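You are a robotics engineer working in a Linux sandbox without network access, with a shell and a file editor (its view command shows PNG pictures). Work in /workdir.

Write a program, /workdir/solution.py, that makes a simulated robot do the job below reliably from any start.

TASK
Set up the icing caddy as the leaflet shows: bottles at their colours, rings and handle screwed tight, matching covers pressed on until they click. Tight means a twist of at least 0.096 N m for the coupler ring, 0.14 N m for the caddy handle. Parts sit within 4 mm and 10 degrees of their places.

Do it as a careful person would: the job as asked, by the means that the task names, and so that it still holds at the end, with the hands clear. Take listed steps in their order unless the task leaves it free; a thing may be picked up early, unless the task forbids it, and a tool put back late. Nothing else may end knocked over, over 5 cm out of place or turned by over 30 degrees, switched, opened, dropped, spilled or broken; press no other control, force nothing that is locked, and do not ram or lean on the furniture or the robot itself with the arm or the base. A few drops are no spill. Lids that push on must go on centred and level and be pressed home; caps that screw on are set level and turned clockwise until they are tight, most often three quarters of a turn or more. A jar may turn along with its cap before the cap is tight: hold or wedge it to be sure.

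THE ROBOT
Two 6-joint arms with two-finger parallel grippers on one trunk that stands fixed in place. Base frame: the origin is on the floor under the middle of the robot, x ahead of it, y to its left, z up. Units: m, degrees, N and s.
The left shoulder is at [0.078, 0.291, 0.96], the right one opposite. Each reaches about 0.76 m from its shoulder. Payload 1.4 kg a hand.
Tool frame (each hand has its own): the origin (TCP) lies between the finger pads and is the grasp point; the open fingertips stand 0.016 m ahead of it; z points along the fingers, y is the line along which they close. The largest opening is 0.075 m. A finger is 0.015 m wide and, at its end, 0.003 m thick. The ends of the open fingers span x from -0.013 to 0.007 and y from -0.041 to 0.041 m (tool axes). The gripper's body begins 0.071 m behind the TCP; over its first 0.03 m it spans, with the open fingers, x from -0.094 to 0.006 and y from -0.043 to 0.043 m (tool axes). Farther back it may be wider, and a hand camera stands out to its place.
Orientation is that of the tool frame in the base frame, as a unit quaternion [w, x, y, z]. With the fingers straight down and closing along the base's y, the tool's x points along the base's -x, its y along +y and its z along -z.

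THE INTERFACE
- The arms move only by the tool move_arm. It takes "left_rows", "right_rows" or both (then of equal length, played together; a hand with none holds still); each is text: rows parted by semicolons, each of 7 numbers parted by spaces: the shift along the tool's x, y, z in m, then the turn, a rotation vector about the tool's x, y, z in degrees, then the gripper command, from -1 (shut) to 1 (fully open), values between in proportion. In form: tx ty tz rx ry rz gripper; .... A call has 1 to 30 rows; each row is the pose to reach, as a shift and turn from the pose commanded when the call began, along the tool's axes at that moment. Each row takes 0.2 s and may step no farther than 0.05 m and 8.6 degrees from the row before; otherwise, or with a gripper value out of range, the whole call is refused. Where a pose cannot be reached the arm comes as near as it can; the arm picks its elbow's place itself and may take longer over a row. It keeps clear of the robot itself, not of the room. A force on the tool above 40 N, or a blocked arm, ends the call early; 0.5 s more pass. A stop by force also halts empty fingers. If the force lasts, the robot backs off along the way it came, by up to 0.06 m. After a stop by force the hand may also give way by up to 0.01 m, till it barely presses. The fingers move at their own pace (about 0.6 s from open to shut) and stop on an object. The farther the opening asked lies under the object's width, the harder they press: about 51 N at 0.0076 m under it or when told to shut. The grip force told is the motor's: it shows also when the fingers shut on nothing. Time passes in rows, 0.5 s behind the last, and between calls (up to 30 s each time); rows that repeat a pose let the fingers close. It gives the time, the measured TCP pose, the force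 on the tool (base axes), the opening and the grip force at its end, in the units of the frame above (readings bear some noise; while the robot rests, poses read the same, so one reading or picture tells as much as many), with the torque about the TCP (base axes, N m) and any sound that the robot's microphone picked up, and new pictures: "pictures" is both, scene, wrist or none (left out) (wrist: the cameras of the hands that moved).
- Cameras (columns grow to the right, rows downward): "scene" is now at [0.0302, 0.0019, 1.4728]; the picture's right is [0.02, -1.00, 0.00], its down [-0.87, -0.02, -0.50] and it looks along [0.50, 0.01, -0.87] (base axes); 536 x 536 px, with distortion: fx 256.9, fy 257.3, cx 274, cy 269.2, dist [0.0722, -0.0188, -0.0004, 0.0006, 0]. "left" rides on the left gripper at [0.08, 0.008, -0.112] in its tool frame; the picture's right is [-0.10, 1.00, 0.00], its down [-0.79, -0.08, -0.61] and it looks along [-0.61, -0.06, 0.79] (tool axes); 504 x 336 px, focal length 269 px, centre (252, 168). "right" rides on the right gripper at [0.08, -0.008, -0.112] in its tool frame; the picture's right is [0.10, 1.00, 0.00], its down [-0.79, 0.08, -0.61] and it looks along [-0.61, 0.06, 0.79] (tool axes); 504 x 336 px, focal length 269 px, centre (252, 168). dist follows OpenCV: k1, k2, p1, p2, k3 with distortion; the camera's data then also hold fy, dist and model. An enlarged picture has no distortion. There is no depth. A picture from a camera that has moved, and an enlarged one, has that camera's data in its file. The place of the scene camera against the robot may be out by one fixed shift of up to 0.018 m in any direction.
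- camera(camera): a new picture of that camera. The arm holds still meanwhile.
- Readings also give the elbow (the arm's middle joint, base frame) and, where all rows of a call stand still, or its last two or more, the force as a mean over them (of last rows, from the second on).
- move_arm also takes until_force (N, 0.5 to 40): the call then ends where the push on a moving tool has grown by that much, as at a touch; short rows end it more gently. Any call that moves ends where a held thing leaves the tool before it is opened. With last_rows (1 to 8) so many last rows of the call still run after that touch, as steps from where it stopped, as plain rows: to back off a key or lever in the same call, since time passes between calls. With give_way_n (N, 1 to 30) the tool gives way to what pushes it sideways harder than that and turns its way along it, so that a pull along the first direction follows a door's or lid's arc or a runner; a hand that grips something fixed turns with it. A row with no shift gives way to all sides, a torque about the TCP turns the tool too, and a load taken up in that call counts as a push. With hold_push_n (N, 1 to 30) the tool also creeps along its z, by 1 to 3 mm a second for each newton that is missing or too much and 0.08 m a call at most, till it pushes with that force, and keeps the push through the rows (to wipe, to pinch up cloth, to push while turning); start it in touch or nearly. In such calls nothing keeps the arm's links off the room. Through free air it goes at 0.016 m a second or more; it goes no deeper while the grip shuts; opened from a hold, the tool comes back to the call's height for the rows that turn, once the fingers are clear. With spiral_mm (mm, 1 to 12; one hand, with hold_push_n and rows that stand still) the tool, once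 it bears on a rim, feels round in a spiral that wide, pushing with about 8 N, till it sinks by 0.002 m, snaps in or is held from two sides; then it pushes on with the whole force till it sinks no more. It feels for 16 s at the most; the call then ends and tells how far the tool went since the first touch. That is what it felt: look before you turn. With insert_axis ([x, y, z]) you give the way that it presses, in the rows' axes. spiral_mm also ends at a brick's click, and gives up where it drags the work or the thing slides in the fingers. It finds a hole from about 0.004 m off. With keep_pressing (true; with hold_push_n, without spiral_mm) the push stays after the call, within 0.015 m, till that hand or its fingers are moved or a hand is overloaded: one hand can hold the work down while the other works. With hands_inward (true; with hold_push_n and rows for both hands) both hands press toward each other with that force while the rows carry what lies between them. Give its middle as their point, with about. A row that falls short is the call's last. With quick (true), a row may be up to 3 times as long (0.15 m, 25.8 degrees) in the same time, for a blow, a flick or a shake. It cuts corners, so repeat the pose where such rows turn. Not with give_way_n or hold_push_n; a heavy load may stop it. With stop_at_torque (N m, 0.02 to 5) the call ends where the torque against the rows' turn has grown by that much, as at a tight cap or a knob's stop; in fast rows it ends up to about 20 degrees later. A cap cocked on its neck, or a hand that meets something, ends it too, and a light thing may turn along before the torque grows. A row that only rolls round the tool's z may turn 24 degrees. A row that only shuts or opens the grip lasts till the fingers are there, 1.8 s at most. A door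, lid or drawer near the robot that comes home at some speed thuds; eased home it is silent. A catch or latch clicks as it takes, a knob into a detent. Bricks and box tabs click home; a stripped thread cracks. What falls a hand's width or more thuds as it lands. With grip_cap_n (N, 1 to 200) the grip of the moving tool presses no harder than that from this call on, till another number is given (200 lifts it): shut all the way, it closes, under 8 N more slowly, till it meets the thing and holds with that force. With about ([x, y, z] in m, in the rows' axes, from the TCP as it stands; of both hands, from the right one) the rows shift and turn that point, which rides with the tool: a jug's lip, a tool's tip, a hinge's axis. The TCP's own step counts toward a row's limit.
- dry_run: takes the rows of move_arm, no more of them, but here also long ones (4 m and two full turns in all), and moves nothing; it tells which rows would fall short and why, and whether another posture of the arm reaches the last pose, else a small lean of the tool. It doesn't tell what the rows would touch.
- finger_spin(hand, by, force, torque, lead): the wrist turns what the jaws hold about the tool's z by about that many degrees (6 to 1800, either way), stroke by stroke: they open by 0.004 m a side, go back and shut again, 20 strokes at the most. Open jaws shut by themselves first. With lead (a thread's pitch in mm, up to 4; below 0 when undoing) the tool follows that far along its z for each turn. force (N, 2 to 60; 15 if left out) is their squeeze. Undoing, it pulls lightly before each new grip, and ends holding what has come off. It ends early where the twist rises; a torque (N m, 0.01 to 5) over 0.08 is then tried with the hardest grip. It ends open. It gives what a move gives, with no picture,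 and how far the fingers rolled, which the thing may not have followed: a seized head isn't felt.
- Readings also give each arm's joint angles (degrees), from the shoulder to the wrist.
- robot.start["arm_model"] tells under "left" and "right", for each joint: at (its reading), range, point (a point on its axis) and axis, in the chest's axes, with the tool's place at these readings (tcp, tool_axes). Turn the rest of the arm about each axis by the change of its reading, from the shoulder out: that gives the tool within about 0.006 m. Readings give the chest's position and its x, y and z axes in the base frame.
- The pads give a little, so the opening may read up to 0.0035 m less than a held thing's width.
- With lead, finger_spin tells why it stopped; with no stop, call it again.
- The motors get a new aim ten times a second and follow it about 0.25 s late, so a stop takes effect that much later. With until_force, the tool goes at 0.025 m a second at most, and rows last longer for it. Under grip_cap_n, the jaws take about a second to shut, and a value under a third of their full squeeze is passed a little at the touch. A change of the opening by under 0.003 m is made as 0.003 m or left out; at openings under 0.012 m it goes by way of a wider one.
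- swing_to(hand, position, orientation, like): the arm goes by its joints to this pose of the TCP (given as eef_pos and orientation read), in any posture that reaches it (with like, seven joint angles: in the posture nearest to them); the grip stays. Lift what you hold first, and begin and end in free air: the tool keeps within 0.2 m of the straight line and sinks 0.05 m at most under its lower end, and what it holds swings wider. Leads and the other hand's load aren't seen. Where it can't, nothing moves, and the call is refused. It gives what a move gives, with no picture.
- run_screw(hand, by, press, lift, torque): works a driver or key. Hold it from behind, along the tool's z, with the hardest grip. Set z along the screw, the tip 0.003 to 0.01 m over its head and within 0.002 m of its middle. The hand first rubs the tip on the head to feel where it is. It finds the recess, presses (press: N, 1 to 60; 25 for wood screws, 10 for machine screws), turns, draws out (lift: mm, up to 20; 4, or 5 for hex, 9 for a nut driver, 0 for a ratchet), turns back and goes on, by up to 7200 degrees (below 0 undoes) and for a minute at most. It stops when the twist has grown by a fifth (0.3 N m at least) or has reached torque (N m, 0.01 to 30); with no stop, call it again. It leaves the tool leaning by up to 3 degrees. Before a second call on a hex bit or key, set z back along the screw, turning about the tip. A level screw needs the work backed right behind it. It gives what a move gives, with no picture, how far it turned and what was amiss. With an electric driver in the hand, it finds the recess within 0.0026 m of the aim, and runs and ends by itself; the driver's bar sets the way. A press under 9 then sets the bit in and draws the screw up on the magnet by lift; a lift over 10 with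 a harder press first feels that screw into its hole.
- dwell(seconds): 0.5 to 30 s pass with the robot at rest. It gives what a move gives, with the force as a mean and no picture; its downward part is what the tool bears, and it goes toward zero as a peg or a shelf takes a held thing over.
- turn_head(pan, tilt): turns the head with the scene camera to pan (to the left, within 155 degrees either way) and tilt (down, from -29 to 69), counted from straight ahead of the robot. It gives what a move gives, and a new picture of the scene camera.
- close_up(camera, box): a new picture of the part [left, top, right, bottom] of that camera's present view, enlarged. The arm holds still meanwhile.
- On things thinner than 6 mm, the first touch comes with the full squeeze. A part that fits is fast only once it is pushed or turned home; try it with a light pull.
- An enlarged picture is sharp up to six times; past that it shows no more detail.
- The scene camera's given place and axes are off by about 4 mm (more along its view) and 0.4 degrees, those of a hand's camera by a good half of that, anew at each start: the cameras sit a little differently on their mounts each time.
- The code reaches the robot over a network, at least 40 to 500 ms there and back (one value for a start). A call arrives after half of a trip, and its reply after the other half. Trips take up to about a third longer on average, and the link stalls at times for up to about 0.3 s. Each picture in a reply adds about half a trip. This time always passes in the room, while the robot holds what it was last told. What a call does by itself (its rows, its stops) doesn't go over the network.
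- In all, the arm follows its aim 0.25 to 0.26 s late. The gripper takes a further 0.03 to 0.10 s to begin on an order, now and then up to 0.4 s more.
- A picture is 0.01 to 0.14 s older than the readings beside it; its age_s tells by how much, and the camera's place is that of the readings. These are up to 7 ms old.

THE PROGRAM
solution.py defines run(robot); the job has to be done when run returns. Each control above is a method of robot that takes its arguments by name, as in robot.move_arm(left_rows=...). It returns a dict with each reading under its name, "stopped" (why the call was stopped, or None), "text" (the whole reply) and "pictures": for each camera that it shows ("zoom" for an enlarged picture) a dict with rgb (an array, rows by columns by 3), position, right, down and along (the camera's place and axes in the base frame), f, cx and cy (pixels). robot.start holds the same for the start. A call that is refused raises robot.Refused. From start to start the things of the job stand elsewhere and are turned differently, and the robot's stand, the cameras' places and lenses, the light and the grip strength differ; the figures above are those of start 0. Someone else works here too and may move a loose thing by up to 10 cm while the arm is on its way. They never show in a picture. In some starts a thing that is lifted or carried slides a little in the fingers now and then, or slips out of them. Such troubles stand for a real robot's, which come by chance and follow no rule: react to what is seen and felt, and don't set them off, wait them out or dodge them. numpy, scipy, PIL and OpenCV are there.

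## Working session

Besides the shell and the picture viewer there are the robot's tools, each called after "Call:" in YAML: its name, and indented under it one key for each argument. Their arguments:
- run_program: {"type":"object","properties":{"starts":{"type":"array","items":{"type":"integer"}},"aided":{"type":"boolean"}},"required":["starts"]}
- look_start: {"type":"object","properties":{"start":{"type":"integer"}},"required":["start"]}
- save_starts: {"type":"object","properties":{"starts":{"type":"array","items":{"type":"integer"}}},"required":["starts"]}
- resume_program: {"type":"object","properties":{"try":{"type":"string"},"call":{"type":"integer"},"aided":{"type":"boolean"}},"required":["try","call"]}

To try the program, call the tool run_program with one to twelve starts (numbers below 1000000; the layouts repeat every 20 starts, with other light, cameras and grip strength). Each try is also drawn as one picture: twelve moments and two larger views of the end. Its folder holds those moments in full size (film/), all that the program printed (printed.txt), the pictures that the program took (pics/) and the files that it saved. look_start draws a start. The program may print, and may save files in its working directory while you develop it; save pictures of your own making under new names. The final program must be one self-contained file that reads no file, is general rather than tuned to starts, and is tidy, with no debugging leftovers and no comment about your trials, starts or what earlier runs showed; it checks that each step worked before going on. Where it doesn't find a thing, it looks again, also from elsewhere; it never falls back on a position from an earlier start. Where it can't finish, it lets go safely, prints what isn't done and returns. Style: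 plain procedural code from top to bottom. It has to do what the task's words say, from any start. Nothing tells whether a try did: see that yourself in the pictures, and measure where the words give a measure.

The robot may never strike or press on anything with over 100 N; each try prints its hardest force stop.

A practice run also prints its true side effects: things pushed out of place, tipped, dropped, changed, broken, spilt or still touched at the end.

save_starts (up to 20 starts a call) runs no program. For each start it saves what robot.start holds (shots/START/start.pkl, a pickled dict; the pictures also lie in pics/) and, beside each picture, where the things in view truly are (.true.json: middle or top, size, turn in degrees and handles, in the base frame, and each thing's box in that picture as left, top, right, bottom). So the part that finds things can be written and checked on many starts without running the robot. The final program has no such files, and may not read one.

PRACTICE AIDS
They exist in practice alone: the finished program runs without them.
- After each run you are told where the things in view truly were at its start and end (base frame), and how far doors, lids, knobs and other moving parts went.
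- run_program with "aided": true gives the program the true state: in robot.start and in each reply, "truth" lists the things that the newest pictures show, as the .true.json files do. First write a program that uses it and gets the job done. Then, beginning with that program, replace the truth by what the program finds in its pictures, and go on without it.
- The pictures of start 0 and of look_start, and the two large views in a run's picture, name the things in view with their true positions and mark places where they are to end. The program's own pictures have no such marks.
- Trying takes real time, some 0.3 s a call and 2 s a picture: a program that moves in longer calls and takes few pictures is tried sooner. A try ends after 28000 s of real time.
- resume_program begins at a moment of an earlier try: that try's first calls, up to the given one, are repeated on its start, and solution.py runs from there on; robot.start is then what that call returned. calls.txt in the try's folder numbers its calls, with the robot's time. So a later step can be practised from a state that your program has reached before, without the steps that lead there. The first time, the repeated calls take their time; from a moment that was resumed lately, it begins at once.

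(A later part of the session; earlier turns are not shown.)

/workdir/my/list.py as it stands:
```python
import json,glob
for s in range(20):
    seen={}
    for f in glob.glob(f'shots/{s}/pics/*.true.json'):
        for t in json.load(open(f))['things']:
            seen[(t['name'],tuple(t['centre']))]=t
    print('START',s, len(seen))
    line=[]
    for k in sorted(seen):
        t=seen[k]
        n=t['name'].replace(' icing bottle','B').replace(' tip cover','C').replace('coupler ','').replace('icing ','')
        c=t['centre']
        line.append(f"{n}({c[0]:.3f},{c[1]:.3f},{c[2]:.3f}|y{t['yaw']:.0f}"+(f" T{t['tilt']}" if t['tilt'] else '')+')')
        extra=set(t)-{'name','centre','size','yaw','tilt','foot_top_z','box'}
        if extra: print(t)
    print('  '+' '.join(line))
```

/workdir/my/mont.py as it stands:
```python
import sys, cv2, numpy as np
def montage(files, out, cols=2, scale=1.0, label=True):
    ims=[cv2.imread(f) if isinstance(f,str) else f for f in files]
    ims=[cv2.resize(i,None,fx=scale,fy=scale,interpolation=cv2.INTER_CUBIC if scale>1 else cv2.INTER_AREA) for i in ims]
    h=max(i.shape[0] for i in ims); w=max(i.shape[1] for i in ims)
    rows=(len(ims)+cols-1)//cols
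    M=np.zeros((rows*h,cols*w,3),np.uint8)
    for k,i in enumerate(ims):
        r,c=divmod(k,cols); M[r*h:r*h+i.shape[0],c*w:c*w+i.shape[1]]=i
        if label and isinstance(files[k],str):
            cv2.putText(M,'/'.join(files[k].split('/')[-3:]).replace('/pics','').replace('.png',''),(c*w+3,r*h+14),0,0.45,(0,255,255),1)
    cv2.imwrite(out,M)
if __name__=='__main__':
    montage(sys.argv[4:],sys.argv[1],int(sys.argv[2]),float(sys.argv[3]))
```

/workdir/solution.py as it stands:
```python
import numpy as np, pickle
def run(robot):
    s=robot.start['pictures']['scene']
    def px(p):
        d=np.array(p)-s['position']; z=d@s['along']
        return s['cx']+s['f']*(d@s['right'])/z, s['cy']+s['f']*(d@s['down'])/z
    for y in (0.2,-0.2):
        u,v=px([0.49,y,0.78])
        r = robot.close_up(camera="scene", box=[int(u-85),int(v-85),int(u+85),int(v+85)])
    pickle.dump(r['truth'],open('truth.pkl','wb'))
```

```bash
cd /workdir; python3 my/mont.py my/a.png 4 0.9 $(for s in 0 2 3 4 5 6 7 8; do echo runs/004_start$s/pics/001_zoom.png runs/004_start$s/pics/002_zoom.png; done)
```

```text
(no output)
```

View /workdir/my/a.png

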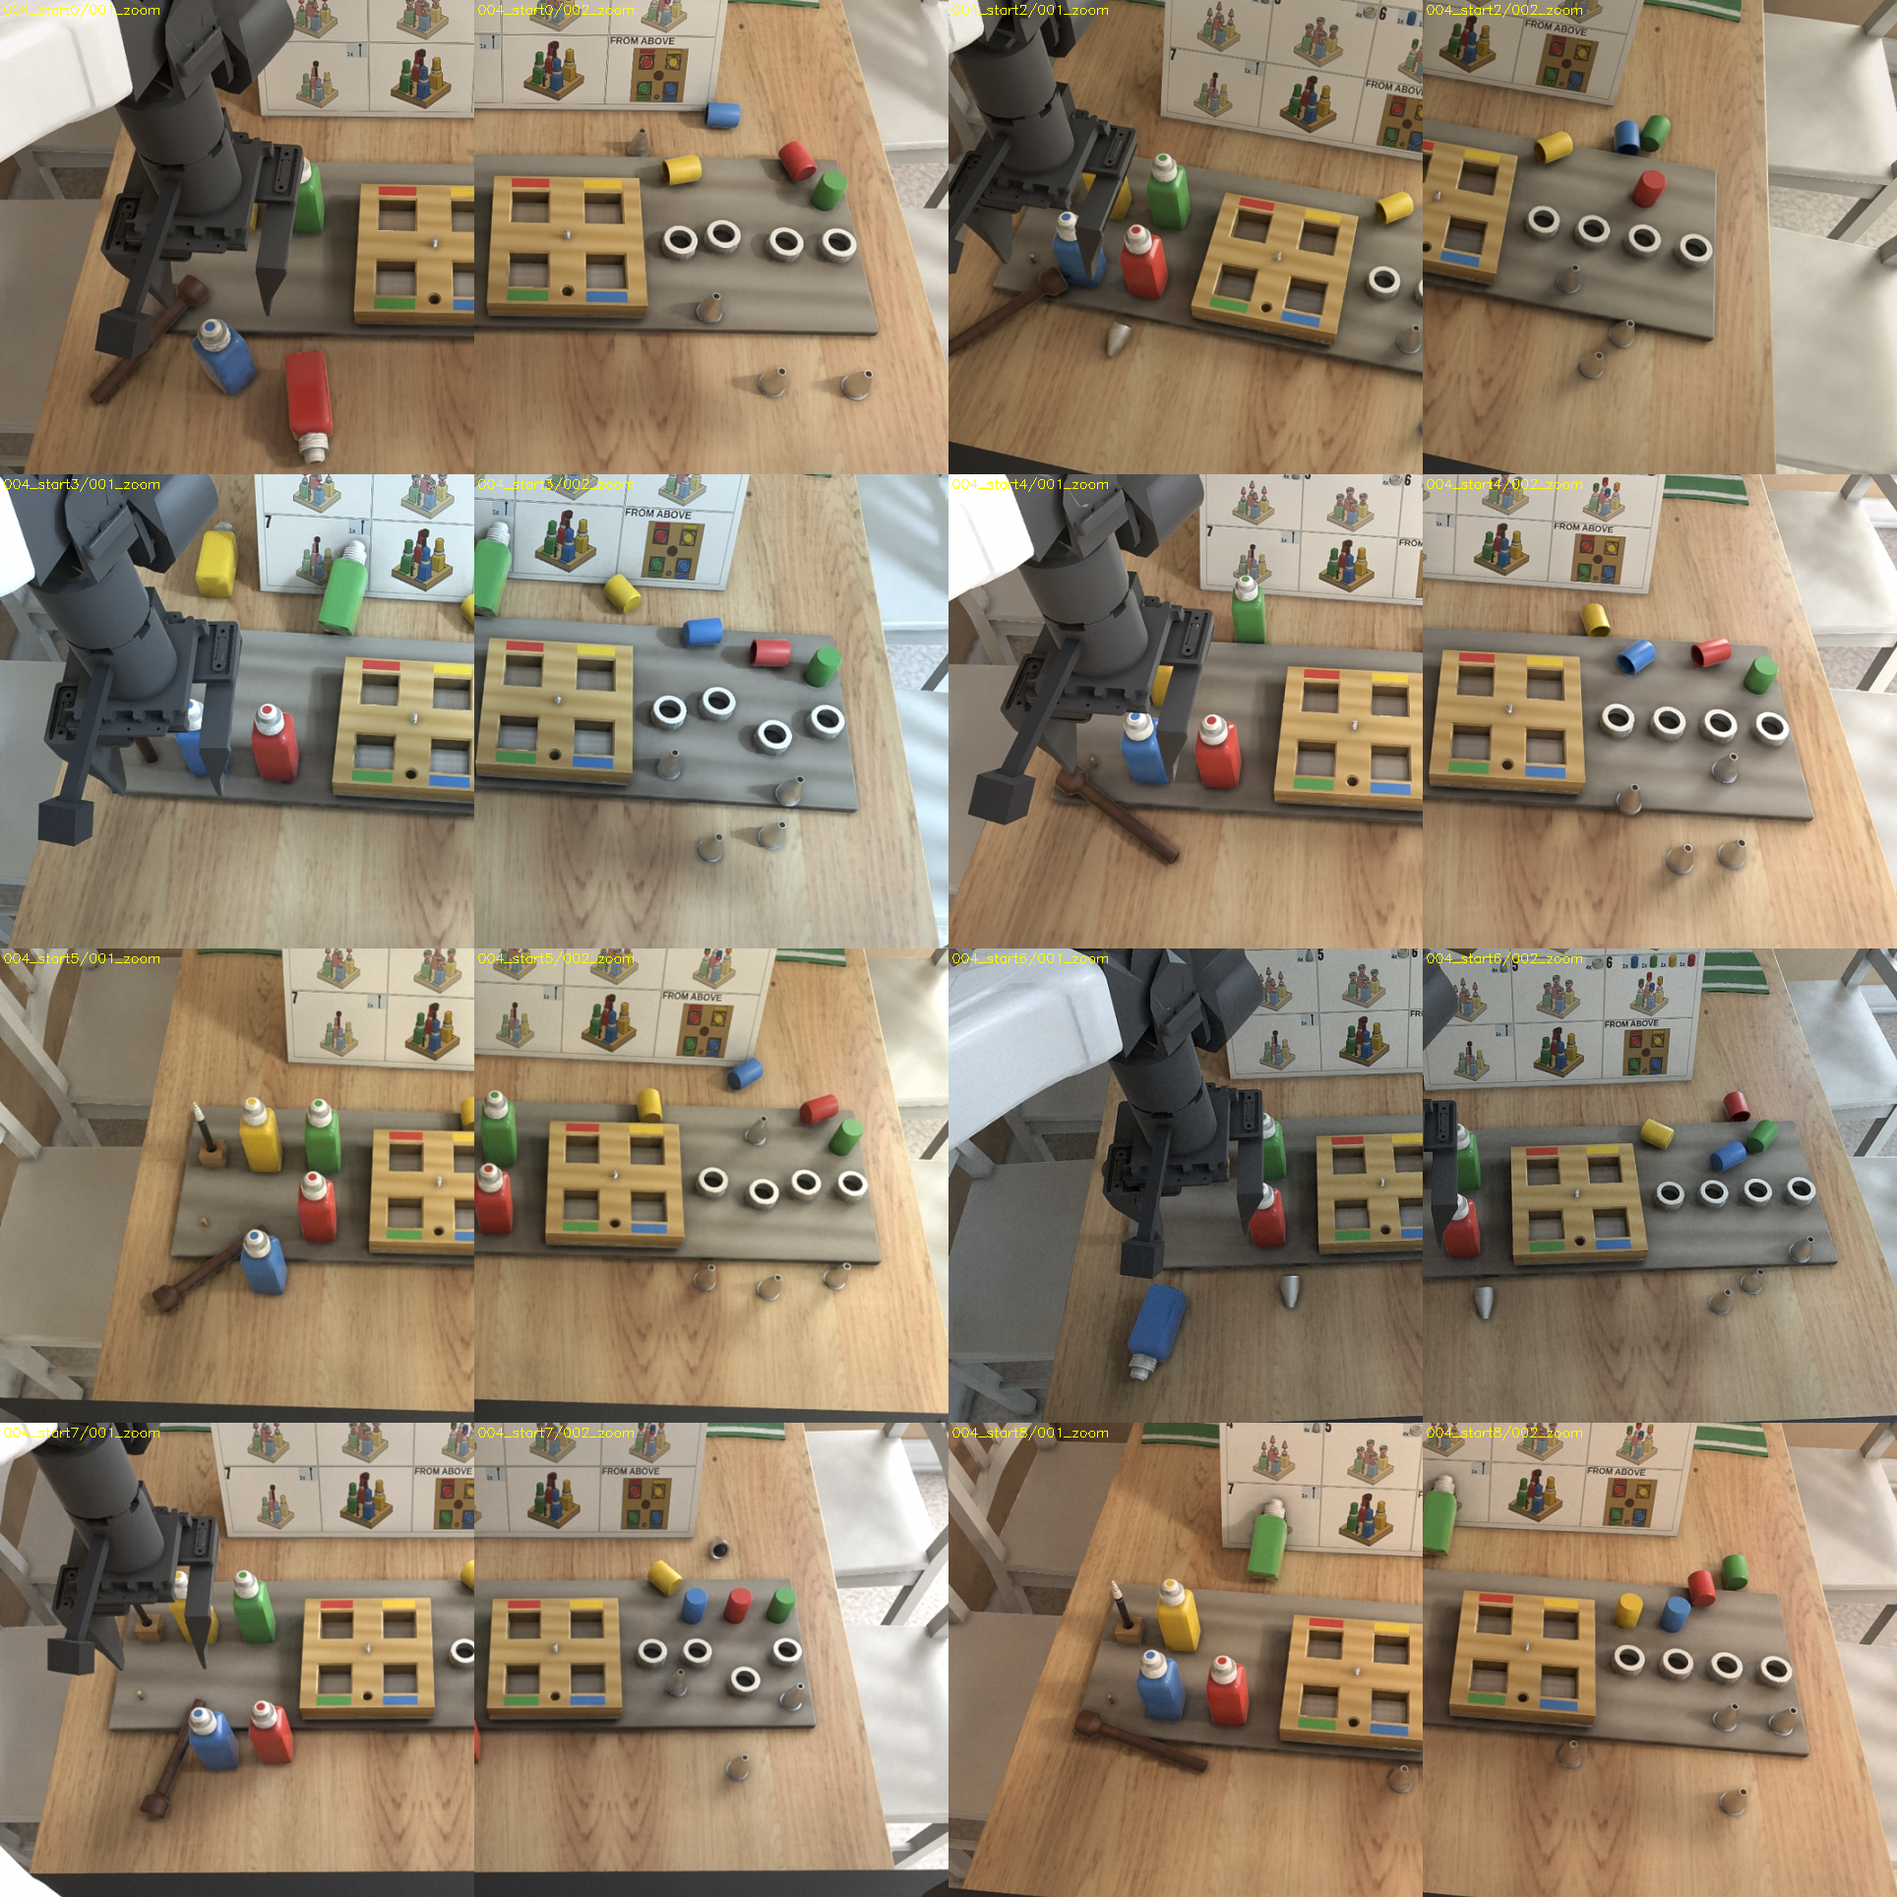

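```bash
cd /workdir; cat > my/kin0.py <<'EOF'
import pickle, numpy as np
from scipy.spatial.transform import Rotation as Ro
np.set_printoptions(precision=4,suppress=True,linewidth=150)
def zero(m):
    idx=[0,1,3,4,5,6]
    P=[np.array(m['point'][i]) for i in idx]; A=[np.array(m['axis'][i]) for i in idx]; at=[m['at'][i] for i in idx]
    ref=[0,0,90,90,90,0]
    tcp=np.array(m['tcp']); R=np.array(m['tool_axes']).T
    for j in range(6):
        r=Ro.from_rotvec(A[j]/np.linalg.norm(A[j])*np.radians(ref[j]-at[j])).as_matrix()
        for k in range(j+1,6):
            P[k]=P[j]+r@(P[k]-P[j]); A[k]=r@A[k]
        tcp=P[j]+r@(tcp-P[j]); R=r@R
    return np.array(P),np.array(A),tcp,R
for side in ('left','right'):
    Z=[zero(pickle.load(open(f'shots/{s}/start.pkl','rb'))['arm_model'][side]) for s in range(20)]
    for k in range(4):
        a=np.array([z[k] for z in Z]); print(side,k); print(a.mean(0)); print('maxstd',a.std(0).max())
for s in range(20):
    S=pickle.load(open(f'shots/{s}/start.pkl','rb'))
    sc=S['pictures']['scene']
    out=[]
    for side in ('left','right'):
        q=S[side+'_orientation']; R=Ro.from_quat(q[1:]+q[:1]).as_matrix(); c=S['pictures'][side]
        out.append(R.T@(c['position']-S[side+'_eef_pos'])); out.append(c['f'])
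    print(s,S['chest position'],S['head pan, tilt'],sc['position'],sc['f'],sc['rgb'].shape[0],S['left_eef_pos'],S['right_eef_pos'],*out)
EOF
python3 my/kin0.py
```

```text
left 0
[[ 0.06    0.3    -0.0409]
 [ 0.08    0.3     0.    ]
 [ 0.08    0.3     0.264 ]
 [ 0.325   0.3     0.324 ]
 [ 0.3645  0.3     0.25  ]
 [ 0.325   0.3     0.2147]]
maxstd 3.845402978943851e-05
left 1
[[ 0.  0. -1.]
 [-0.  1.  0.]
 [-0.  1.  0.]
 [-0.  1.  0.]
 [ 1.  0. -0.]
 [ 0.  0.  1.]]
maxstd 9.731108160862753e-05
left 2
[0.281  0.3    0.0837]
maxstd 4.215790546689816e-05
left 3
[[-1. -0. -0.]
 [-0.  1. -0.]
 [ 0.  0. -1.]]
maxstd 9.539433563231848e-05
right 0
[[ 0.06   -0.3    -0.0409]
 [ 0.08   -0.3    -0.    ]
 [ 0.08   -0.3     0.264 ]
 [ 0.325  -0.3     0.324 ]
 [ 0.3645 -0.3     0.25  ]
 [ 0.325  -0.3     0.2147]]
maxstd 3.438282992294504e-05
right 1
[[ 0.  0.  1.]
 [-0.  1.  0.]
 [-0.  1. -0.]
 [-0.  1. -0.]
 [-1. -0.  0.]
 [-0. -0. -1.]]
maxstd 0.00010979546335388113
right 2
[ 0.281  -0.3     0.0837]
maxstd 3.967625579020341e-05
right 3
[[-1. -0. -0.]
 [-0.  1. -0.]
 [ 0.  0. -1.]]
maxstd 9.083930478468405e-05
0 [0.0, 0.0, 0.9601] [1.4, 60.0] [0.0302 0.0019 1.4728] 256.9 536 [0.2964, 0.1567, 0.9927] [0.2677, -0.4542, 1.0316] [ 0.08    0.0081 -0.1121] 269.3 [ 0.08   -0.0074 -0.1119] 269.3
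1 [-0.0002, -0.0001, 0.96] [0.9, 64.4] [0.0237 0.0011 1.4673] 240.3 536 [0.2416, 0.4864, 0.9911] [0.2814, -0.4368, 0.9896] [ 0.0799  0.0079 -0.1123] 269.3 [ 0.0799 -0.0079 -0.1119] 269.3
2 [-0.0, 0.0001, 0.96] [12.9, 62.6] [0.0246 0.0162 1.4696] 237.6 536 [0.3037, 0.2537, 0.9924] [0.2927, -0.4133, 1.0153] [ 0.0789  0.0078 -0.1122] 269.3 [ 0.0791 -0.0076 -0.112 ] 269.3
3 [-0.0, -0.0001, 0.9601] [4.3, 65.3] [0.0222 0.0051 1.4662] 246.6 536 [0.2791, 0.1778, 0.9921] [0.2722, -0.4476, 0.9918] [ 0.0794  0.0078 -0.1124] 269.3 [ 0.0791 -0.0075 -0.1121] 269.3
4 [0.0, -0.0001, 0.96] [3.6, 50.4] [0.0428 0.0056 1.4868] 241.8 536 [0.2908, 0.1615, 1.0294] [0.2725, -0.4494, 0.9902] [ 0.0792  0.008  -0.1124] 269.3 [ 0.079 -0.008 -0.112] 269.3
5 [0.0, -0.0, 0.9597] [1.8, 68.8] [0.0169 0.002  1.4623] 218.1 536 [0.2649, 0.4568, 0.99] [0.2608, -0.4686, 0.9919] [ 0.0792  0.0075 -0.1122] 269.3 [ 0.0792 -0.0081 -0.1121] 269.3
6 [0.0001, -0.0001, 0.9599] [-2.6, 61.1] [ 0.0286 -0.0034  1.4714] 210.5 536 [0.3111, 0.1188, 0.9935] [0.2545, -0.4746, 0.9932] [ 0.0793  0.0083 -0.1123] 269.3 [ 0.0791 -0.0076 -0.1122] 269.3
7 [-0.0001, -0.0002, 0.96] [-0.2, 68.8] [ 0.0169 -0.0003  1.4622] 210.3 536 [0.3334, 0.2137, 0.993] [0.283, -0.4351, 0.9907] [ 0.0796  0.0075 -0.1122] 269.3 [ 0.0798 -0.008  -0.112 ] 269.3
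8 [0.0002, 0.0001, 0.96] [5.1, 57.7] [0.0332 0.0071 1.4761] 232.1 536 [0.2558, 0.4733, 0.9921] [0.2701, -0.4523, 0.99] [ 0.0792  0.0076 -0.1122] 269.3 [ 0.079  -0.0082 -0.1118] 269.3
9 [0.0001, 0.0001, 0.96] [10.3, 56.7] [0.0336 0.0144 1.4775] 202.4 536 [0.3048, 0.1349, 0.9933] [0.2689, -0.4538, 0.9903] [ 0.0795  0.007  -0.1123] 269.3 [ 0.0794 -0.0083 -0.1121] 269.3
10 [0.0001, 0.0001, 0.9599] [-4.0, 68.8] [ 0.0168 -0.0043  1.4622] 218.9 536 [0.2909, 0.1646, 0.9927] [0.2746, -0.4461, 0.9903] [ 0.0799  0.0086 -0.1124] 269.3 [ 0.0799 -0.0075 -0.1121] 269.3
11 [-0.0001, 0.0002, 0.9598] [0.6, 57.3] [0.034  0.0008 1.4766] 218.1 536 [0.3011, 0.1431, 0.9928] [0.2613, -0.4678, 0.9942] [ 0.08    0.0083 -0.1123] 269.3 [ 0.0794 -0.0078 -0.1118] 269.3
12 [0.0, 0.0001, 0.9599] [1.5, 57.3] [0.0339 0.0021 1.4765] 231.7 536 [0.2863, 0.1695, 0.9929] [0.27, -0.4514, 0.9907] [ 0.0792  0.0073 -0.1125] 269.3 [ 0.0794 -0.0081 -0.112 ] 269.3
13 [-0.0001, 0.0, 0.96] [4.2, 62.9] [0.0258 0.0052 1.4691] 225.4 536 [0.3312, 0.2158, 0.9935] [0.2744, -0.4491, 0.9919] [ 0.0791  0.008  -0.1121] 269.3 [ 0.0799 -0.0077 -0.112 ] 269.3
14 [-0.0001, 0.0001, 0.96] [-8.4, 63.4] [ 0.0246 -0.0104  1.4686] 210.6 536 [0.2578, 0.0879, 0.9935] [0.261, -0.4683, 0.9911] [ 0.0794  0.0079 -0.1122] 269.3 [ 0.0793 -0.0075 -0.1117] 269.3
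15 [-0.0001, 0.0, 0.9601] [-1.1, 52.4] [ 0.0404 -0.0017  1.4837] 269.8 536 [0.2878, 0.1677, 0.9934] [0.2707, -0.4547, 0.9907] [ 0.0795  0.0077 -0.1124] 269.3 [ 0.0797 -0.0078 -0.1119] 269.3
16 [-0.0, 0.0, 0.96] [-4.6, 56.8] [ 0.0344 -0.0065  1.4772] 255.4 536 [0.2818, 0.1785, 1.0324] [0.2741, -0.4509, 0.9914] [ 0.0804  0.0082 -0.1125] 269.3 [ 0.0799 -0.0075 -0.1119] 269.3
17 [-0.0001, -0.0, 0.9599] [13.3, 55.3] [0.0345 0.0191 1.4794] 255.4 536 [0.3186, 0.2351, 0.9926] [0.2909, -0.4169, 0.9906] [ 0.0791  0.008  -0.1126] 269.3 [ 0.0793 -0.0078 -0.1118] 269.3
18 [-0.0002, -0.0, 0.96] [-11.8, 64.5] [ 0.022  -0.0142  1.4671] 255.8 536 [0.2668, 0.066, 0.9936] [0.2451, -0.4867, 1.0294] [ 0.0794  0.0076 -0.1123] 269.3 [ 0.0794 -0.0079 -0.112 ] 269.3
19 [-0.0, 0.0, 0.9601] [-2.0, 48.4] [ 0.0452 -0.0032  1.49  ] 208.3 536 [0.2919, 0.1604, 0.9935] [0.2707, -0.4573, 0.991] [ 0.0799  0.0077 -0.1122] 269.3 [ 0.08   -0.0077 -0.1118] 269.3
```

```bash
cd /workdir; cat > my/kin1.py <<'EOF'
import numpy as np
from scipy.spatial.transform import Rotation as Ro
LIM=np.array([[-148,173],[-88,118],[2,175],[-88,88],[2,178],[-118,118]],float)
def ik(side,p,R):
    s=1 if side=='left' else -1
    w=p-0.1663*R[:,2]-0.044*R[:,0]-np.array([0.06,0.3*s,0.96])
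    a=np.arctan2(w[1],w[0]); r=np.array([np.cos(a),np.sin(a),0]); t=np.array([-r[1],r[0],0]); 
    z=R[:,2]; lean=np.arcsin(np.clip(z@t,-1,1)); pitch=np.arctan2(z@r,-z[2])
    d=np.array([np.sin(pitch),-np.cos(pitch)])
    j4=np.array([w@r-0.02,w[2]])-0.074*d
    L=np.hypot(*j4); l1,l2=0.264,np.hypot(.245,.06)
    if L>l1+l2: return None
    bend=np.arccos((L*L-l1*l1-l2*l2)/(2*l1*l2))
    q2=np.arctan2(j4[0],j4[1])-np.arctan2(l2*np.sin(bend),l1+l2*np.cos(bend))
    q3=bend+np.arctan2(.06,.245)
    q4=np.pi-pitch-q2-q3
    x0=-(np.cos(pitch)*r+np.sin(pitch)*np.array([0,0,1])); y0=np.cross(z,x0)
    roll=np.arctan2(R[:,0]@y0,R[:,0]@x0)
    q=np.degrees([-s*a,q2,q3,q4,np.pi/2+s*lean,-s*roll])
    if (q<LIM[:,0]).any() or (q>LIM[:,1]).any(): return None
    return q
def tool(az,tilt):
    az,tilt=np.radians([az,tilt]); r=np.array([np.cos(az),np.sin(az),0]); u=np.array([0,0,1.])
    z=np.sin(tilt)*r-np.cos(tilt)*u; x=-np.cos(tilt)*r-np.sin(tilt)*u
    return np.column_stack([x,np.cross(z,x),z])
if __name__=='__main__':
    import pickle
    S=pickle.load(open('shots/0/start.pkl','rb'))
    for side in('left','right'):
        q=S[side+'_orientation']; R=Ro.from_quat(q[1:]+q[:1]).as_matrix()
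        print(ik(side,np.array(S[side+'_eef_pos']),R),S[side+'_joint angles'])
    for z in (0.77,0.82,0.87,0.92,0.97,1.02):
        out=[]
        for d in np.arange(0.2,0.8,0.04):
            ok=[t for t in range(-90,91,2) if (q:=ik('left',np.array([0.06+d,0.3,z]),tool(0,t))) is not None and q[2]>30]
            out.append(f'{d:.2f}:{min(ok)}..{max(ok)}' if ok else f'{d:.2f}:-')
        print(z,' '.join(out))
EOF
python3 my/kin1.py
```

```text
[27.38241256  9.28894515 91.58195476 79.0340909  90.56502069 27.26735257] [27.3, 9.2, 0.0, 91.7, 78.9, 90.5, 27.3]
[-31.19728643   5.61370256  86.89072629  86.98455596  90.62881066
 -30.74172683] [-31.2, 5.5, 0.0, 87.0, 86.9, 90.6, -30.8]
0.77 0.20:-62..34 0.24:-52..44 0.28:-44..56 0.32:-36..60 0.36:-28..64 0.40:-20..68 0.44:-10..74 0.48:0..78 0.52:10..82 0.56:18..88 0.60:28..90 0.64:38..90 0.68:48..90 0.72:62..90 0.76:- 0.80:-
0.82 0.20:-56..42 0.24:-48..48 0.28:-40..56 0.32:-32..68 0.36:-24..72 0.40:-16..74 0.44:-8..78 0.48:2..82 0.52:12..86 0.56:20..90 0.60:30..90 0.64:40..90 0.68:50..90 0.72:62..90 0.76:84..90 0.80:-
0.87 0.20:-48..54 0.24:-40..56 0.28:-32..62 0.32:-26..72 0.36:-18..78 0.40:-12..80 0.44:-4..84 0.48:4..86 0.52:14..90 0.56:24..90 0.60:32..90 0.64:42..90 0.68:52..90 0.72:64..90 0.76:80..90 0.80:-
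0.92 0.20:-34..66 0.24:-28..68 0.28:-24..72 0.32:-18..78 0.36:-12..86 0.40:-6..88 0.44:0..90 0.48:10..90 0.52:18..90 0.56:28..90 0.60:36..90 0.64:46..90 0.68:54..90 0.72:66..90 0.76:82..90 0.80:-
0.97 0.20:-20..72 0.24:-16..82 0.28:-12..82 0.32:-8..88 0.36:-4..90 0.40:2..90 0.44:8..90 0.48:16..90 0.52:24..90 0.56:32..90 0.60:40..90 0.64:50..90 0.68:58..90 0.72:70..90 0.76:86..90 0.80:-
1.02 0.20:-4..80 0.24:-2..90 0.28:-2..90 0.32:2..90 0.36:6..90 0.40:10..90 0.44:14..90 0.48:22..90 0.52:30..90 0.56:38..90 0.60:46..90 0.64:54..90 0.68:64..90 0.72:74..90 0.76:90..90 0.80:-/workdir/my/kin1.py:13: RuntimeWarning: invalid value encountered in arccos
  bend=np.arccos((L*L-l1*l1-l2*l2)/(2*l1*l2))
```

```bash
cd /workdir
cat > my/lib0.py <<'EOF'
import numpy as np, pickle, time
from scipy.spatial.transform import Rotation as Ro
LIM=np.array([[-148,173],[-88,118],[2,175],[-88,88],[2,178],[-118,118]],float)
def T(p,R):
    M=np.eye(4); M[:3,:3]=R; M[:3,3]=p; return M
def rot(v): return Ro.from_rotvec(v).as_matrix()
def ik(side,M):
    p,R=M[:3,3],M[:3,:3]
    s=1 if side=='left' else -1
    w=p-0.1663*R[:,2]-0.044*R[:,0]-np.array([0.06,0.3*s,0.96])
    a=np.arctan2(w[1],w[0]); r=np.array([np.cos(a),np.sin(a),0]); t=np.array([-r[1],r[0],0]); 
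    z=R[:,2]; lean=np.arcsin(np.clip(z@t,-1,1)); pitch=np.arctan2(z@r,-z[2])
    d=np.array([np.sin(pitch),-np.cos(pitch)])
    j4=np.array([w@r-0.02,w[2]])-0.074*d
    L=np.hypot(*j4); l1,l2=0.264,np.hypot(.245,.06)
    if L>l1+l2 or L<0.05: return None
    bend=np.arccos((L*L-l1*l1-l2*l2)/(2*l1*l2))
    q2=np.arctan2(j4[0],j4[1])-np.arctan2(l2*np.sin(bend),l1+l2*np.cos(bend))
    q3=bend+np.arctan2(.06,.245)
    q4=np.pi-pitch-q2-q3
    x0=-(np.cos(pitch)*r+np.sin(pitch)*np.array([0,0,1])); y0=np.cross(z,x0)
    roll=np.arctan2(R[:,0]@y0,R[:,0]@x0)
    q=np.degrees([-s*a,q2,q3,q4,np.pi/2+s*lean,-s*roll])
    if (q<LIM[:,0]).any() or (q>LIM[:,1]).any(): return None
    return q
def frames(side,q):
    s=1 if side=='left' else -1
    P=np.array([[0.06,0.3*s,0.92],[0.08,0.3*s,0.96],[0.08,0.3*s,1.224],[0.325,0.3*s,1.284],[0.325,0.3*s,1.21],[0.325,0.3*s,1.21]])
    A=np.array([[0,0,-s],[0,1,0],[0,1,0],[0,1,0],[s,0,0],[0,0,s]],float)
    M=np.eye(4); pts=[];axs=[]
    for p,a,d in zip(P,A,np.radians(np.array(q)-[0,0,90,90,90,0])):
        pts.append(M[:3,:3]@p+M[:3,3]); axs.append(M[:3,:3]@a)
        R=rot(a*d); M=M@T(p-R@p,R)
    return M@T([0.281,0.3*s,1.0437],np.diag([-1.,1,-1])),np.array(pts),np.array(axs)
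def fk(side,q): return frames(side,q)[0]
def tool(az,tilt):
    az,tilt=np.radians([az,tilt]); r=np.array([np.cos(az),np.sin(az),0]); u=np.array([0,0,1.])
    z=np.sin(tilt)*r-np.cos(tilt)*u; x=-np.cos(tilt)*r-np.sin(tilt)*u
    return np.column_stack([x,np.cross(z,x),z])
def readpose(r,side):
    q=r[side+'_orientation']; return T(r[side+'_eef_pos'],Ro.from_quat(list(q[1:])+[q[0]]).as_matrix())
def readq(r,side): return np.delete(np.array(r[side+'_joint angles'],float),2)
class G: pass
g=G()
def init(robot):
    g.robot=robot; g.r=robot.start; g.log=[]; g.scene=robot.start['pictures'].get('scene')
    g.cmd={s:readpose(g.r,s) for s in('left','right')}; g.grip={'left':1,'right':1}
def call(name,**k):
    r=getattr(g.robot,name)(**k)
    if 'left_eef_pos' in r: g.r=r
    g.log.append((name,k,r,{s:m.copy() for s,m in g.cmd.items()}))
    return r
def rows(side,poses,grip=None,**k):
    if grip is not None: g.grip[side]=grip
    for i in range(0,len(poses),30):
        part=poses[i:i+30]; inv=np.linalg.inv(g.cmd[side]); out=[]
        for M in part:
            D=inv@M
            out.append(' '.join(f'{v:.5f}' for v in [*D[:3,3],*Ro.from_matrix(D[:3,:3]).as_rotvec(degrees=True),g.grip[side]]))
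        g.cmd[side]=part[-1]
        r=call('move_arm',**{side+'_rows':';'.join(out)},**k)
        if r['stopped']: print('STOP',r['stopped']); break
    return r
def line(A,B,step=0.035,turn=6):
    v=Ro.from_matrix(A[:3,:3].T@B[:3,:3]).as_rotvec()
    n=int(max(np.linalg.norm(B[:3,3]-A[:3,3])/step,np.degrees(np.linalg.norm(v))/turn))+1
    return [T(A[:3,3]+(B[:3,3]-A[:3,3])*k/n,A[:3,:3]@rot(v*k/n)) for k in range(1,n+1)]
def go(side,M,step=0.035,turn=6,**k): return rows(side,line(g.cmd[side],M,step,turn),**k)
def px(c,p):
    d=np.array(p)-c['position']; z=d@c['along']
    return c['cx']+c['f']*(d@c['right'])/z, c['cy']+c['f']*(d@c['down'])/z
def save(): pickle.dump(g.log,open('log.pkl','wb'))
EOF
cat > my/e1.py <<'EOF'
def zoom(cam,c,p,half):
    u,v=px(c,p); H,W=c['rgb'].shape[:2]
    hv=half*H/W
    u=min(max(u,half),W-half); v=min(max(v,hv),H-hv)
    return call('close_up',camera=cam,box=[int(u-half),int(v-hv),int(u+half),int(v+hv)])
def run(robot):
    init(robot)
    try:
        rings=[t['centre'][1] for t in robot.start['truth'] if t['name']=='coupler ring']
        C=np.array([0.475,min(rings)+0.31,0.79])
        zoom('scene',g.scene,C,45)
        zoom('scene',g.scene,C,130)
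        rng=np.random.default_rng(0)
        for side in('left','right'):
            s=1 if side=='left' else -1
            home=g.cmd[side].copy()
            up=T(home[:3,3]+[0,0,0.03],tool(0,15))
            go(side,up)
            n=0
            while n<22:
                az=-s*rng.uniform(-25,90); el=rng.uniform(28,75); dist=rng.uniform(0.2,0.36)
                d=tool(az,90-el)[:,2]
                cam=C-d*dist
                R=tool(az,90-el-rng.uniform(18,30))
                R=rot(d*rng.uniform(-0.5,0.5))@R
                M=T(cam-R@[0.08,0.008*s,-0.112],R)
                q=ik(side,M)
                if q is None or q[2]<35 or M[2,3]<0.95 or cam[2]<0.96 or M[1,3]*s<-0.05: continue
                if any(ik(side,m) is None for m in line(g.cmd[side],M)): continue
                n+=1
                r=go(side,M,pictures='wrist')
                zoom(side,r['pictures'][side],C,120)
                if n%6==0: zoom('scene',g.scene,M[:3,3]-0.05*M[:3,2],70)
            go(side,up); go(side,home)
    finally: save()
EOF
cat my/lib0.py my/e1.py > solution.py
```

```text
(no output)
```

Call:
run_program:
  starts: [1,8]
  aided: true

```text
start 1: the program ran to its end; ended at 151 s after 102 calls; force stops 0; side effects: none; picture: runs/005_start1/film.png
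truly, at the start (base frame, m): red icing bottle middle [0.425, 0.18, 0.821], turned -90.0 degrees; icing tip middle [0.36, -0.034, 0.773], turned -61.0 degrees; yellow icing bottle middle [0.685, 0.203, 0.802], turned -10.0 degrees; icing tip middle [0.437, -0.245, 0.785], turned 68.0 degrees; green icing bottle middle [0.53, 0.18, 0.821], turned -90.0 degrees; icing tip middle [0.662, -0.021, 0.764], turned -93.0 degrees; blue icing bottle middle [0.425, 0.26, 0.821], turned -90.0 degrees; icing tip middle [0.36, -0.208, 0.773], turned -161.0 degrees; tip brush middle [0.53, 0.33, 0.82], turned -90.0 degrees; coupler ring middle [0.485, -0.1, 0.774], turned -90.0 degrees; red tip cover middle [0.555, -0.22, 0.786], turned -90.0 degrees; coupler ring middle [0.501, -0.16, 0.774], turned 54.0 degrees; yellow tip cover middle [0.619, -0.127, 0.781], turned 0.0 degrees; coupler ring middle [0.485, -0.22, 0.774], turned -90.0 degrees; green tip cover middle [0.555, -0.28, 0.786], turned -90.0 degrees; coupler ring middle [0.485, -0.28, 0.774], turned -90.0 degrees
truly, at the end (base frame, m): red icing bottle middle [0.425, 0.18, 0.821], turned -90.0 degrees; icing tip middle [0.36, -0.034, 0.773], turned -61.0 degrees; yellow icing bottle middle [0.685, 0.203, 0.802], turned -10.0 degrees; icing tip middle [0.437, -0.245, 0.785], turned 68.0 degrees; green icing bottle middle [0.53, 0.18, 0.821], turned -90.0 degrees; icing tip middle [0.662, -0.021, 0.764], turned -93.0 degrees; blue icing bottle middle [0.425, 0.26, 0.821], turned -90.0 degrees; icing tip middle [0.36, -0.208, 0.773], turned -161.0 degrees; tip brush middle [0.53, 0.33, 0.82], turned -90.0 degrees; coupler ring middle [0.485, -0.1, 0.774], turned -90.0 degrees; red tip cover middle [0.555, -0.22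, 0.786], turned -90.0 degrees; coupler ring middle [0.501, -0.16, 0.774], turned 54.0 degrees; yellow tip cover middle [0.619, -0.127, 0.781], turned 0.0 degrees; coupler ring middle [0.485, -0.22, 0.774], turned -90.0 degrees; green tip cover middle [0.555, -0.28, 0.786], turned -90.0 degrees; coupler ring middle [0.485, -0.28, 0.774], turned -90.0 degrees

start 8: the program ran to its end; ended at 120 s after 102 calls; force stops 0; side effects: none; picture: runs/005_start8/film.png
truly, at the start (base frame, m): red icing bottle middle [0.425, 0.13, 0.821], turned -90.0 degrees; icing tip middle [0.355, -0.081, 0.773], turned 69.0 degrees; yellow icing bottle middle [0.53, 0.21, 0.821], turned -90.0 degrees; icing tip middle [0.414, -0.264, 0.785], turned 105.0 degrees; green icing bottle middle [0.693, 0.113, 0.798], turned 174.0 degrees; icing tip middle [0.315, -0.265, 0.773], turned -27.0 degrees; blue icing bottle middle [0.425, 0.21, 0.821], turned -90.0 degrees; icing tip middle [0.415, -0.33, 0.785], turned -90.0 degrees; tip brush middle [0.53, 0.28, 0.82], turned -90.0 degrees; coupler ring middle [0.485, -0.15, 0.774], turned -90.0 degrees; red tip cover middle [0.604, -0.251, 0.781], turned 0.0 degrees; coupler ring middle [0.485, -0.21, 0.774], turned -90.0 degrees; yellow tip cover middle [0.555, -0.15, 0.786], turned -90.0 degrees; coupler ring middle [0.485, -0.27, 0.774], turned -90.0 degrees; green tip cover middle [0.649, -0.304, 0.769], turned -1.0 degrees; coupler ring middle [0.485, -0.33, 0.774], turned -90.0 degrees
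truly, at the end (base frame, m): red icing bottle middle [0.425, 0.13, 0.821], turned -90.0 degrees; icing tip middle [0.355, -0.081, 0.773], turned 69.0 degrees; yellow icing bottle middle [0.53, 0.21, 0.821], turned -90.0 degrees; icing tip middle [0.414, -0.264, 0.785], turned 105.0 degrees; green icing bottle middle [0.693, 0.113, 0.798], turned 174.0 degrees; icing tip middle [0.315, -0.265, 0.773], turned -27.0 degrees; blue icing bottle middle [0.425, 0.21, 0.821], turned -90.0 degrees; icing tip middle [0.415, -0.33, 0.785], turned -90.0 degrees; tip brush middle [0.53, 0.28, 0.82], turned -90.0 degrees; coupler ring middle [0.485, -0.15, 0.774], turned -90.0 degrees; red tip cover middle [0.604, -0.251, 0.781], turned 0.0 degrees; coupler ring middle [0.485, -0.21, 0.774], turned -90.0 degrees; yellow tip cover middle [0.555, -0.15, 0.786], turned -90.0 degrees; coupler ring middle [0.485, -0.27, 0.774], turned -90.0 degrees; green tip cover middle [0.649, -0.304, 0.769], turned -1.0 degrees; coupler ring middle [0.485, -0.33, 0.774], turned -90.0 degrees
```

```bash
cd /workdir; ls runs/005_start1 | head -20; cat runs/005_start1/printed.txt; ls runs/005_start1/pics | grep png | tr '\n' ' ' | cut -c1-600; P=runs/005_start1/pics; python3 my/mont.py my/a.png 3 1.0 $P/001_zoom.png $P/002_zoom.png $P/015_zoom.png $P/003_left.png $P/004_zoom.png $P/005_left.png $P/028_zoom.png $P/041_zoom.png $P/062_zoom.png
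```

```text
calls.txt
film
film.png
log.pkl
pics
printed.txt
solution.py
000_left.png 000_right.png 000_scene.png 001_zoom.png 002_zoom.png 004_left.png 006_zoom.png 007_left.png 008_zoom.png 009_left.png 011_zoom.png 012_left.png 013_zoom.png 014_left.png 016_zoom.png 017_left.png 018_zoom.png 019_zoom.png 020_left.png 022_zoom.png 023_left.png 024_zoom.png 025_left.png 026_zoom.png 028_left.png 029_zoom.png 030_left.png 031_zoom.png 032_left.png 034_zoom.png 035_zoom.png 036_left.png 037_zoom.png 038_left.png 040_zoom.png 041_left.png 042_zoom.png 043_left.png 044_zoom.png 046_left.png 047_zoom.png 048_left.png 050_zoom.png 051_zoom.png 052_left.png 053_zoom.png [ WARN:0@0.025] global loadsave.cpp:275 findDecoder imread_('runs/005_start1/pics/015_zoom.png'): can't open/read file: check file path/integrity
[ WARN:0@0.025] global loadsave.cpp:275 findDecoder imread_('runs/005_start1/pics/003_left.png'): can't open/read file: check file path/integrity
[ WARN:0@0.025] global loadsave.cpp:275 findDecoder imread_('runs/005_start1/pics/004_zoom.png'): can't open/read file: check file path/integrity
[ WARN:0@0.025] global loadsave.cpp:275 findDecoder imread_('runs/005_start1/pics/005_left.png'): can't open/read file: check file path/integrity
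[ WARN:0@0.025] global loadsave.cpp:275 findDecoder imread_('runs/005_start1/pics/028_zoom.png'): can't open/read file: check file path/integrity
[ WARN:0@0.025] global loadsave.cpp:275 findDecoder imread_('runs/005_start1/pics/041_zoom.png'): can't open/read file: check file path/integrity
[ WARN:0@0.025] global loadsave.cpp:275 findDecoder imread_('runs/005_start1/pics/062_zoom.png'): can't open/read file: check file path/integrity
Traceback (most recent call last):
  File "/workdir/my/mont.py", line 14, in <module>
    montage(sys.argv[4:],sys.argv[1],int(sys.argv[2]),float(sys.argv[3]))
    ~~~~~~~^^^^^^^^^^^^^^^^^^^^^^^^^^^^^^^^^^^^^^^^^^^^^^^^^^^^^^^^^^^^^^
  File "/workdir/my/mont.py", line 4, in montage
    ims=[cv2.resize(i,None,fx=scale,fy=scale,interpolation=cv2.INTER_CUBIC if scale>1 else cv2.INTER_AREA) for i in ims]
         ~~~~~~~~~~^^^^^^^^^^^^^^^^^^^^^^^^^^^^^^^^^^^^^^^^^^^^^^^^^^^^^^^^^^^^^^^^^^^^^^^^^^^^^^^^^^^^^^^
cv2.error: OpenCV(4.12.0) /io/opencv/modules/imgproc/src/resize.cpp:4208: error: (-215:Assertion failed) !ssize.empty() in function 'resize'
```

```bash
cd /workdir; P=runs/005_start1/pics; python3 my/mont.py my/a.png 3 1.0 $P/001_zoom.png $P/019_zoom.png $P/035_zoom.png $P/004_left.png $P/006_zoom.png $P/007_left.png $P/008_zoom.png $P/009_left.png $P/011_zoom.png
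```

```text
(no output)
```

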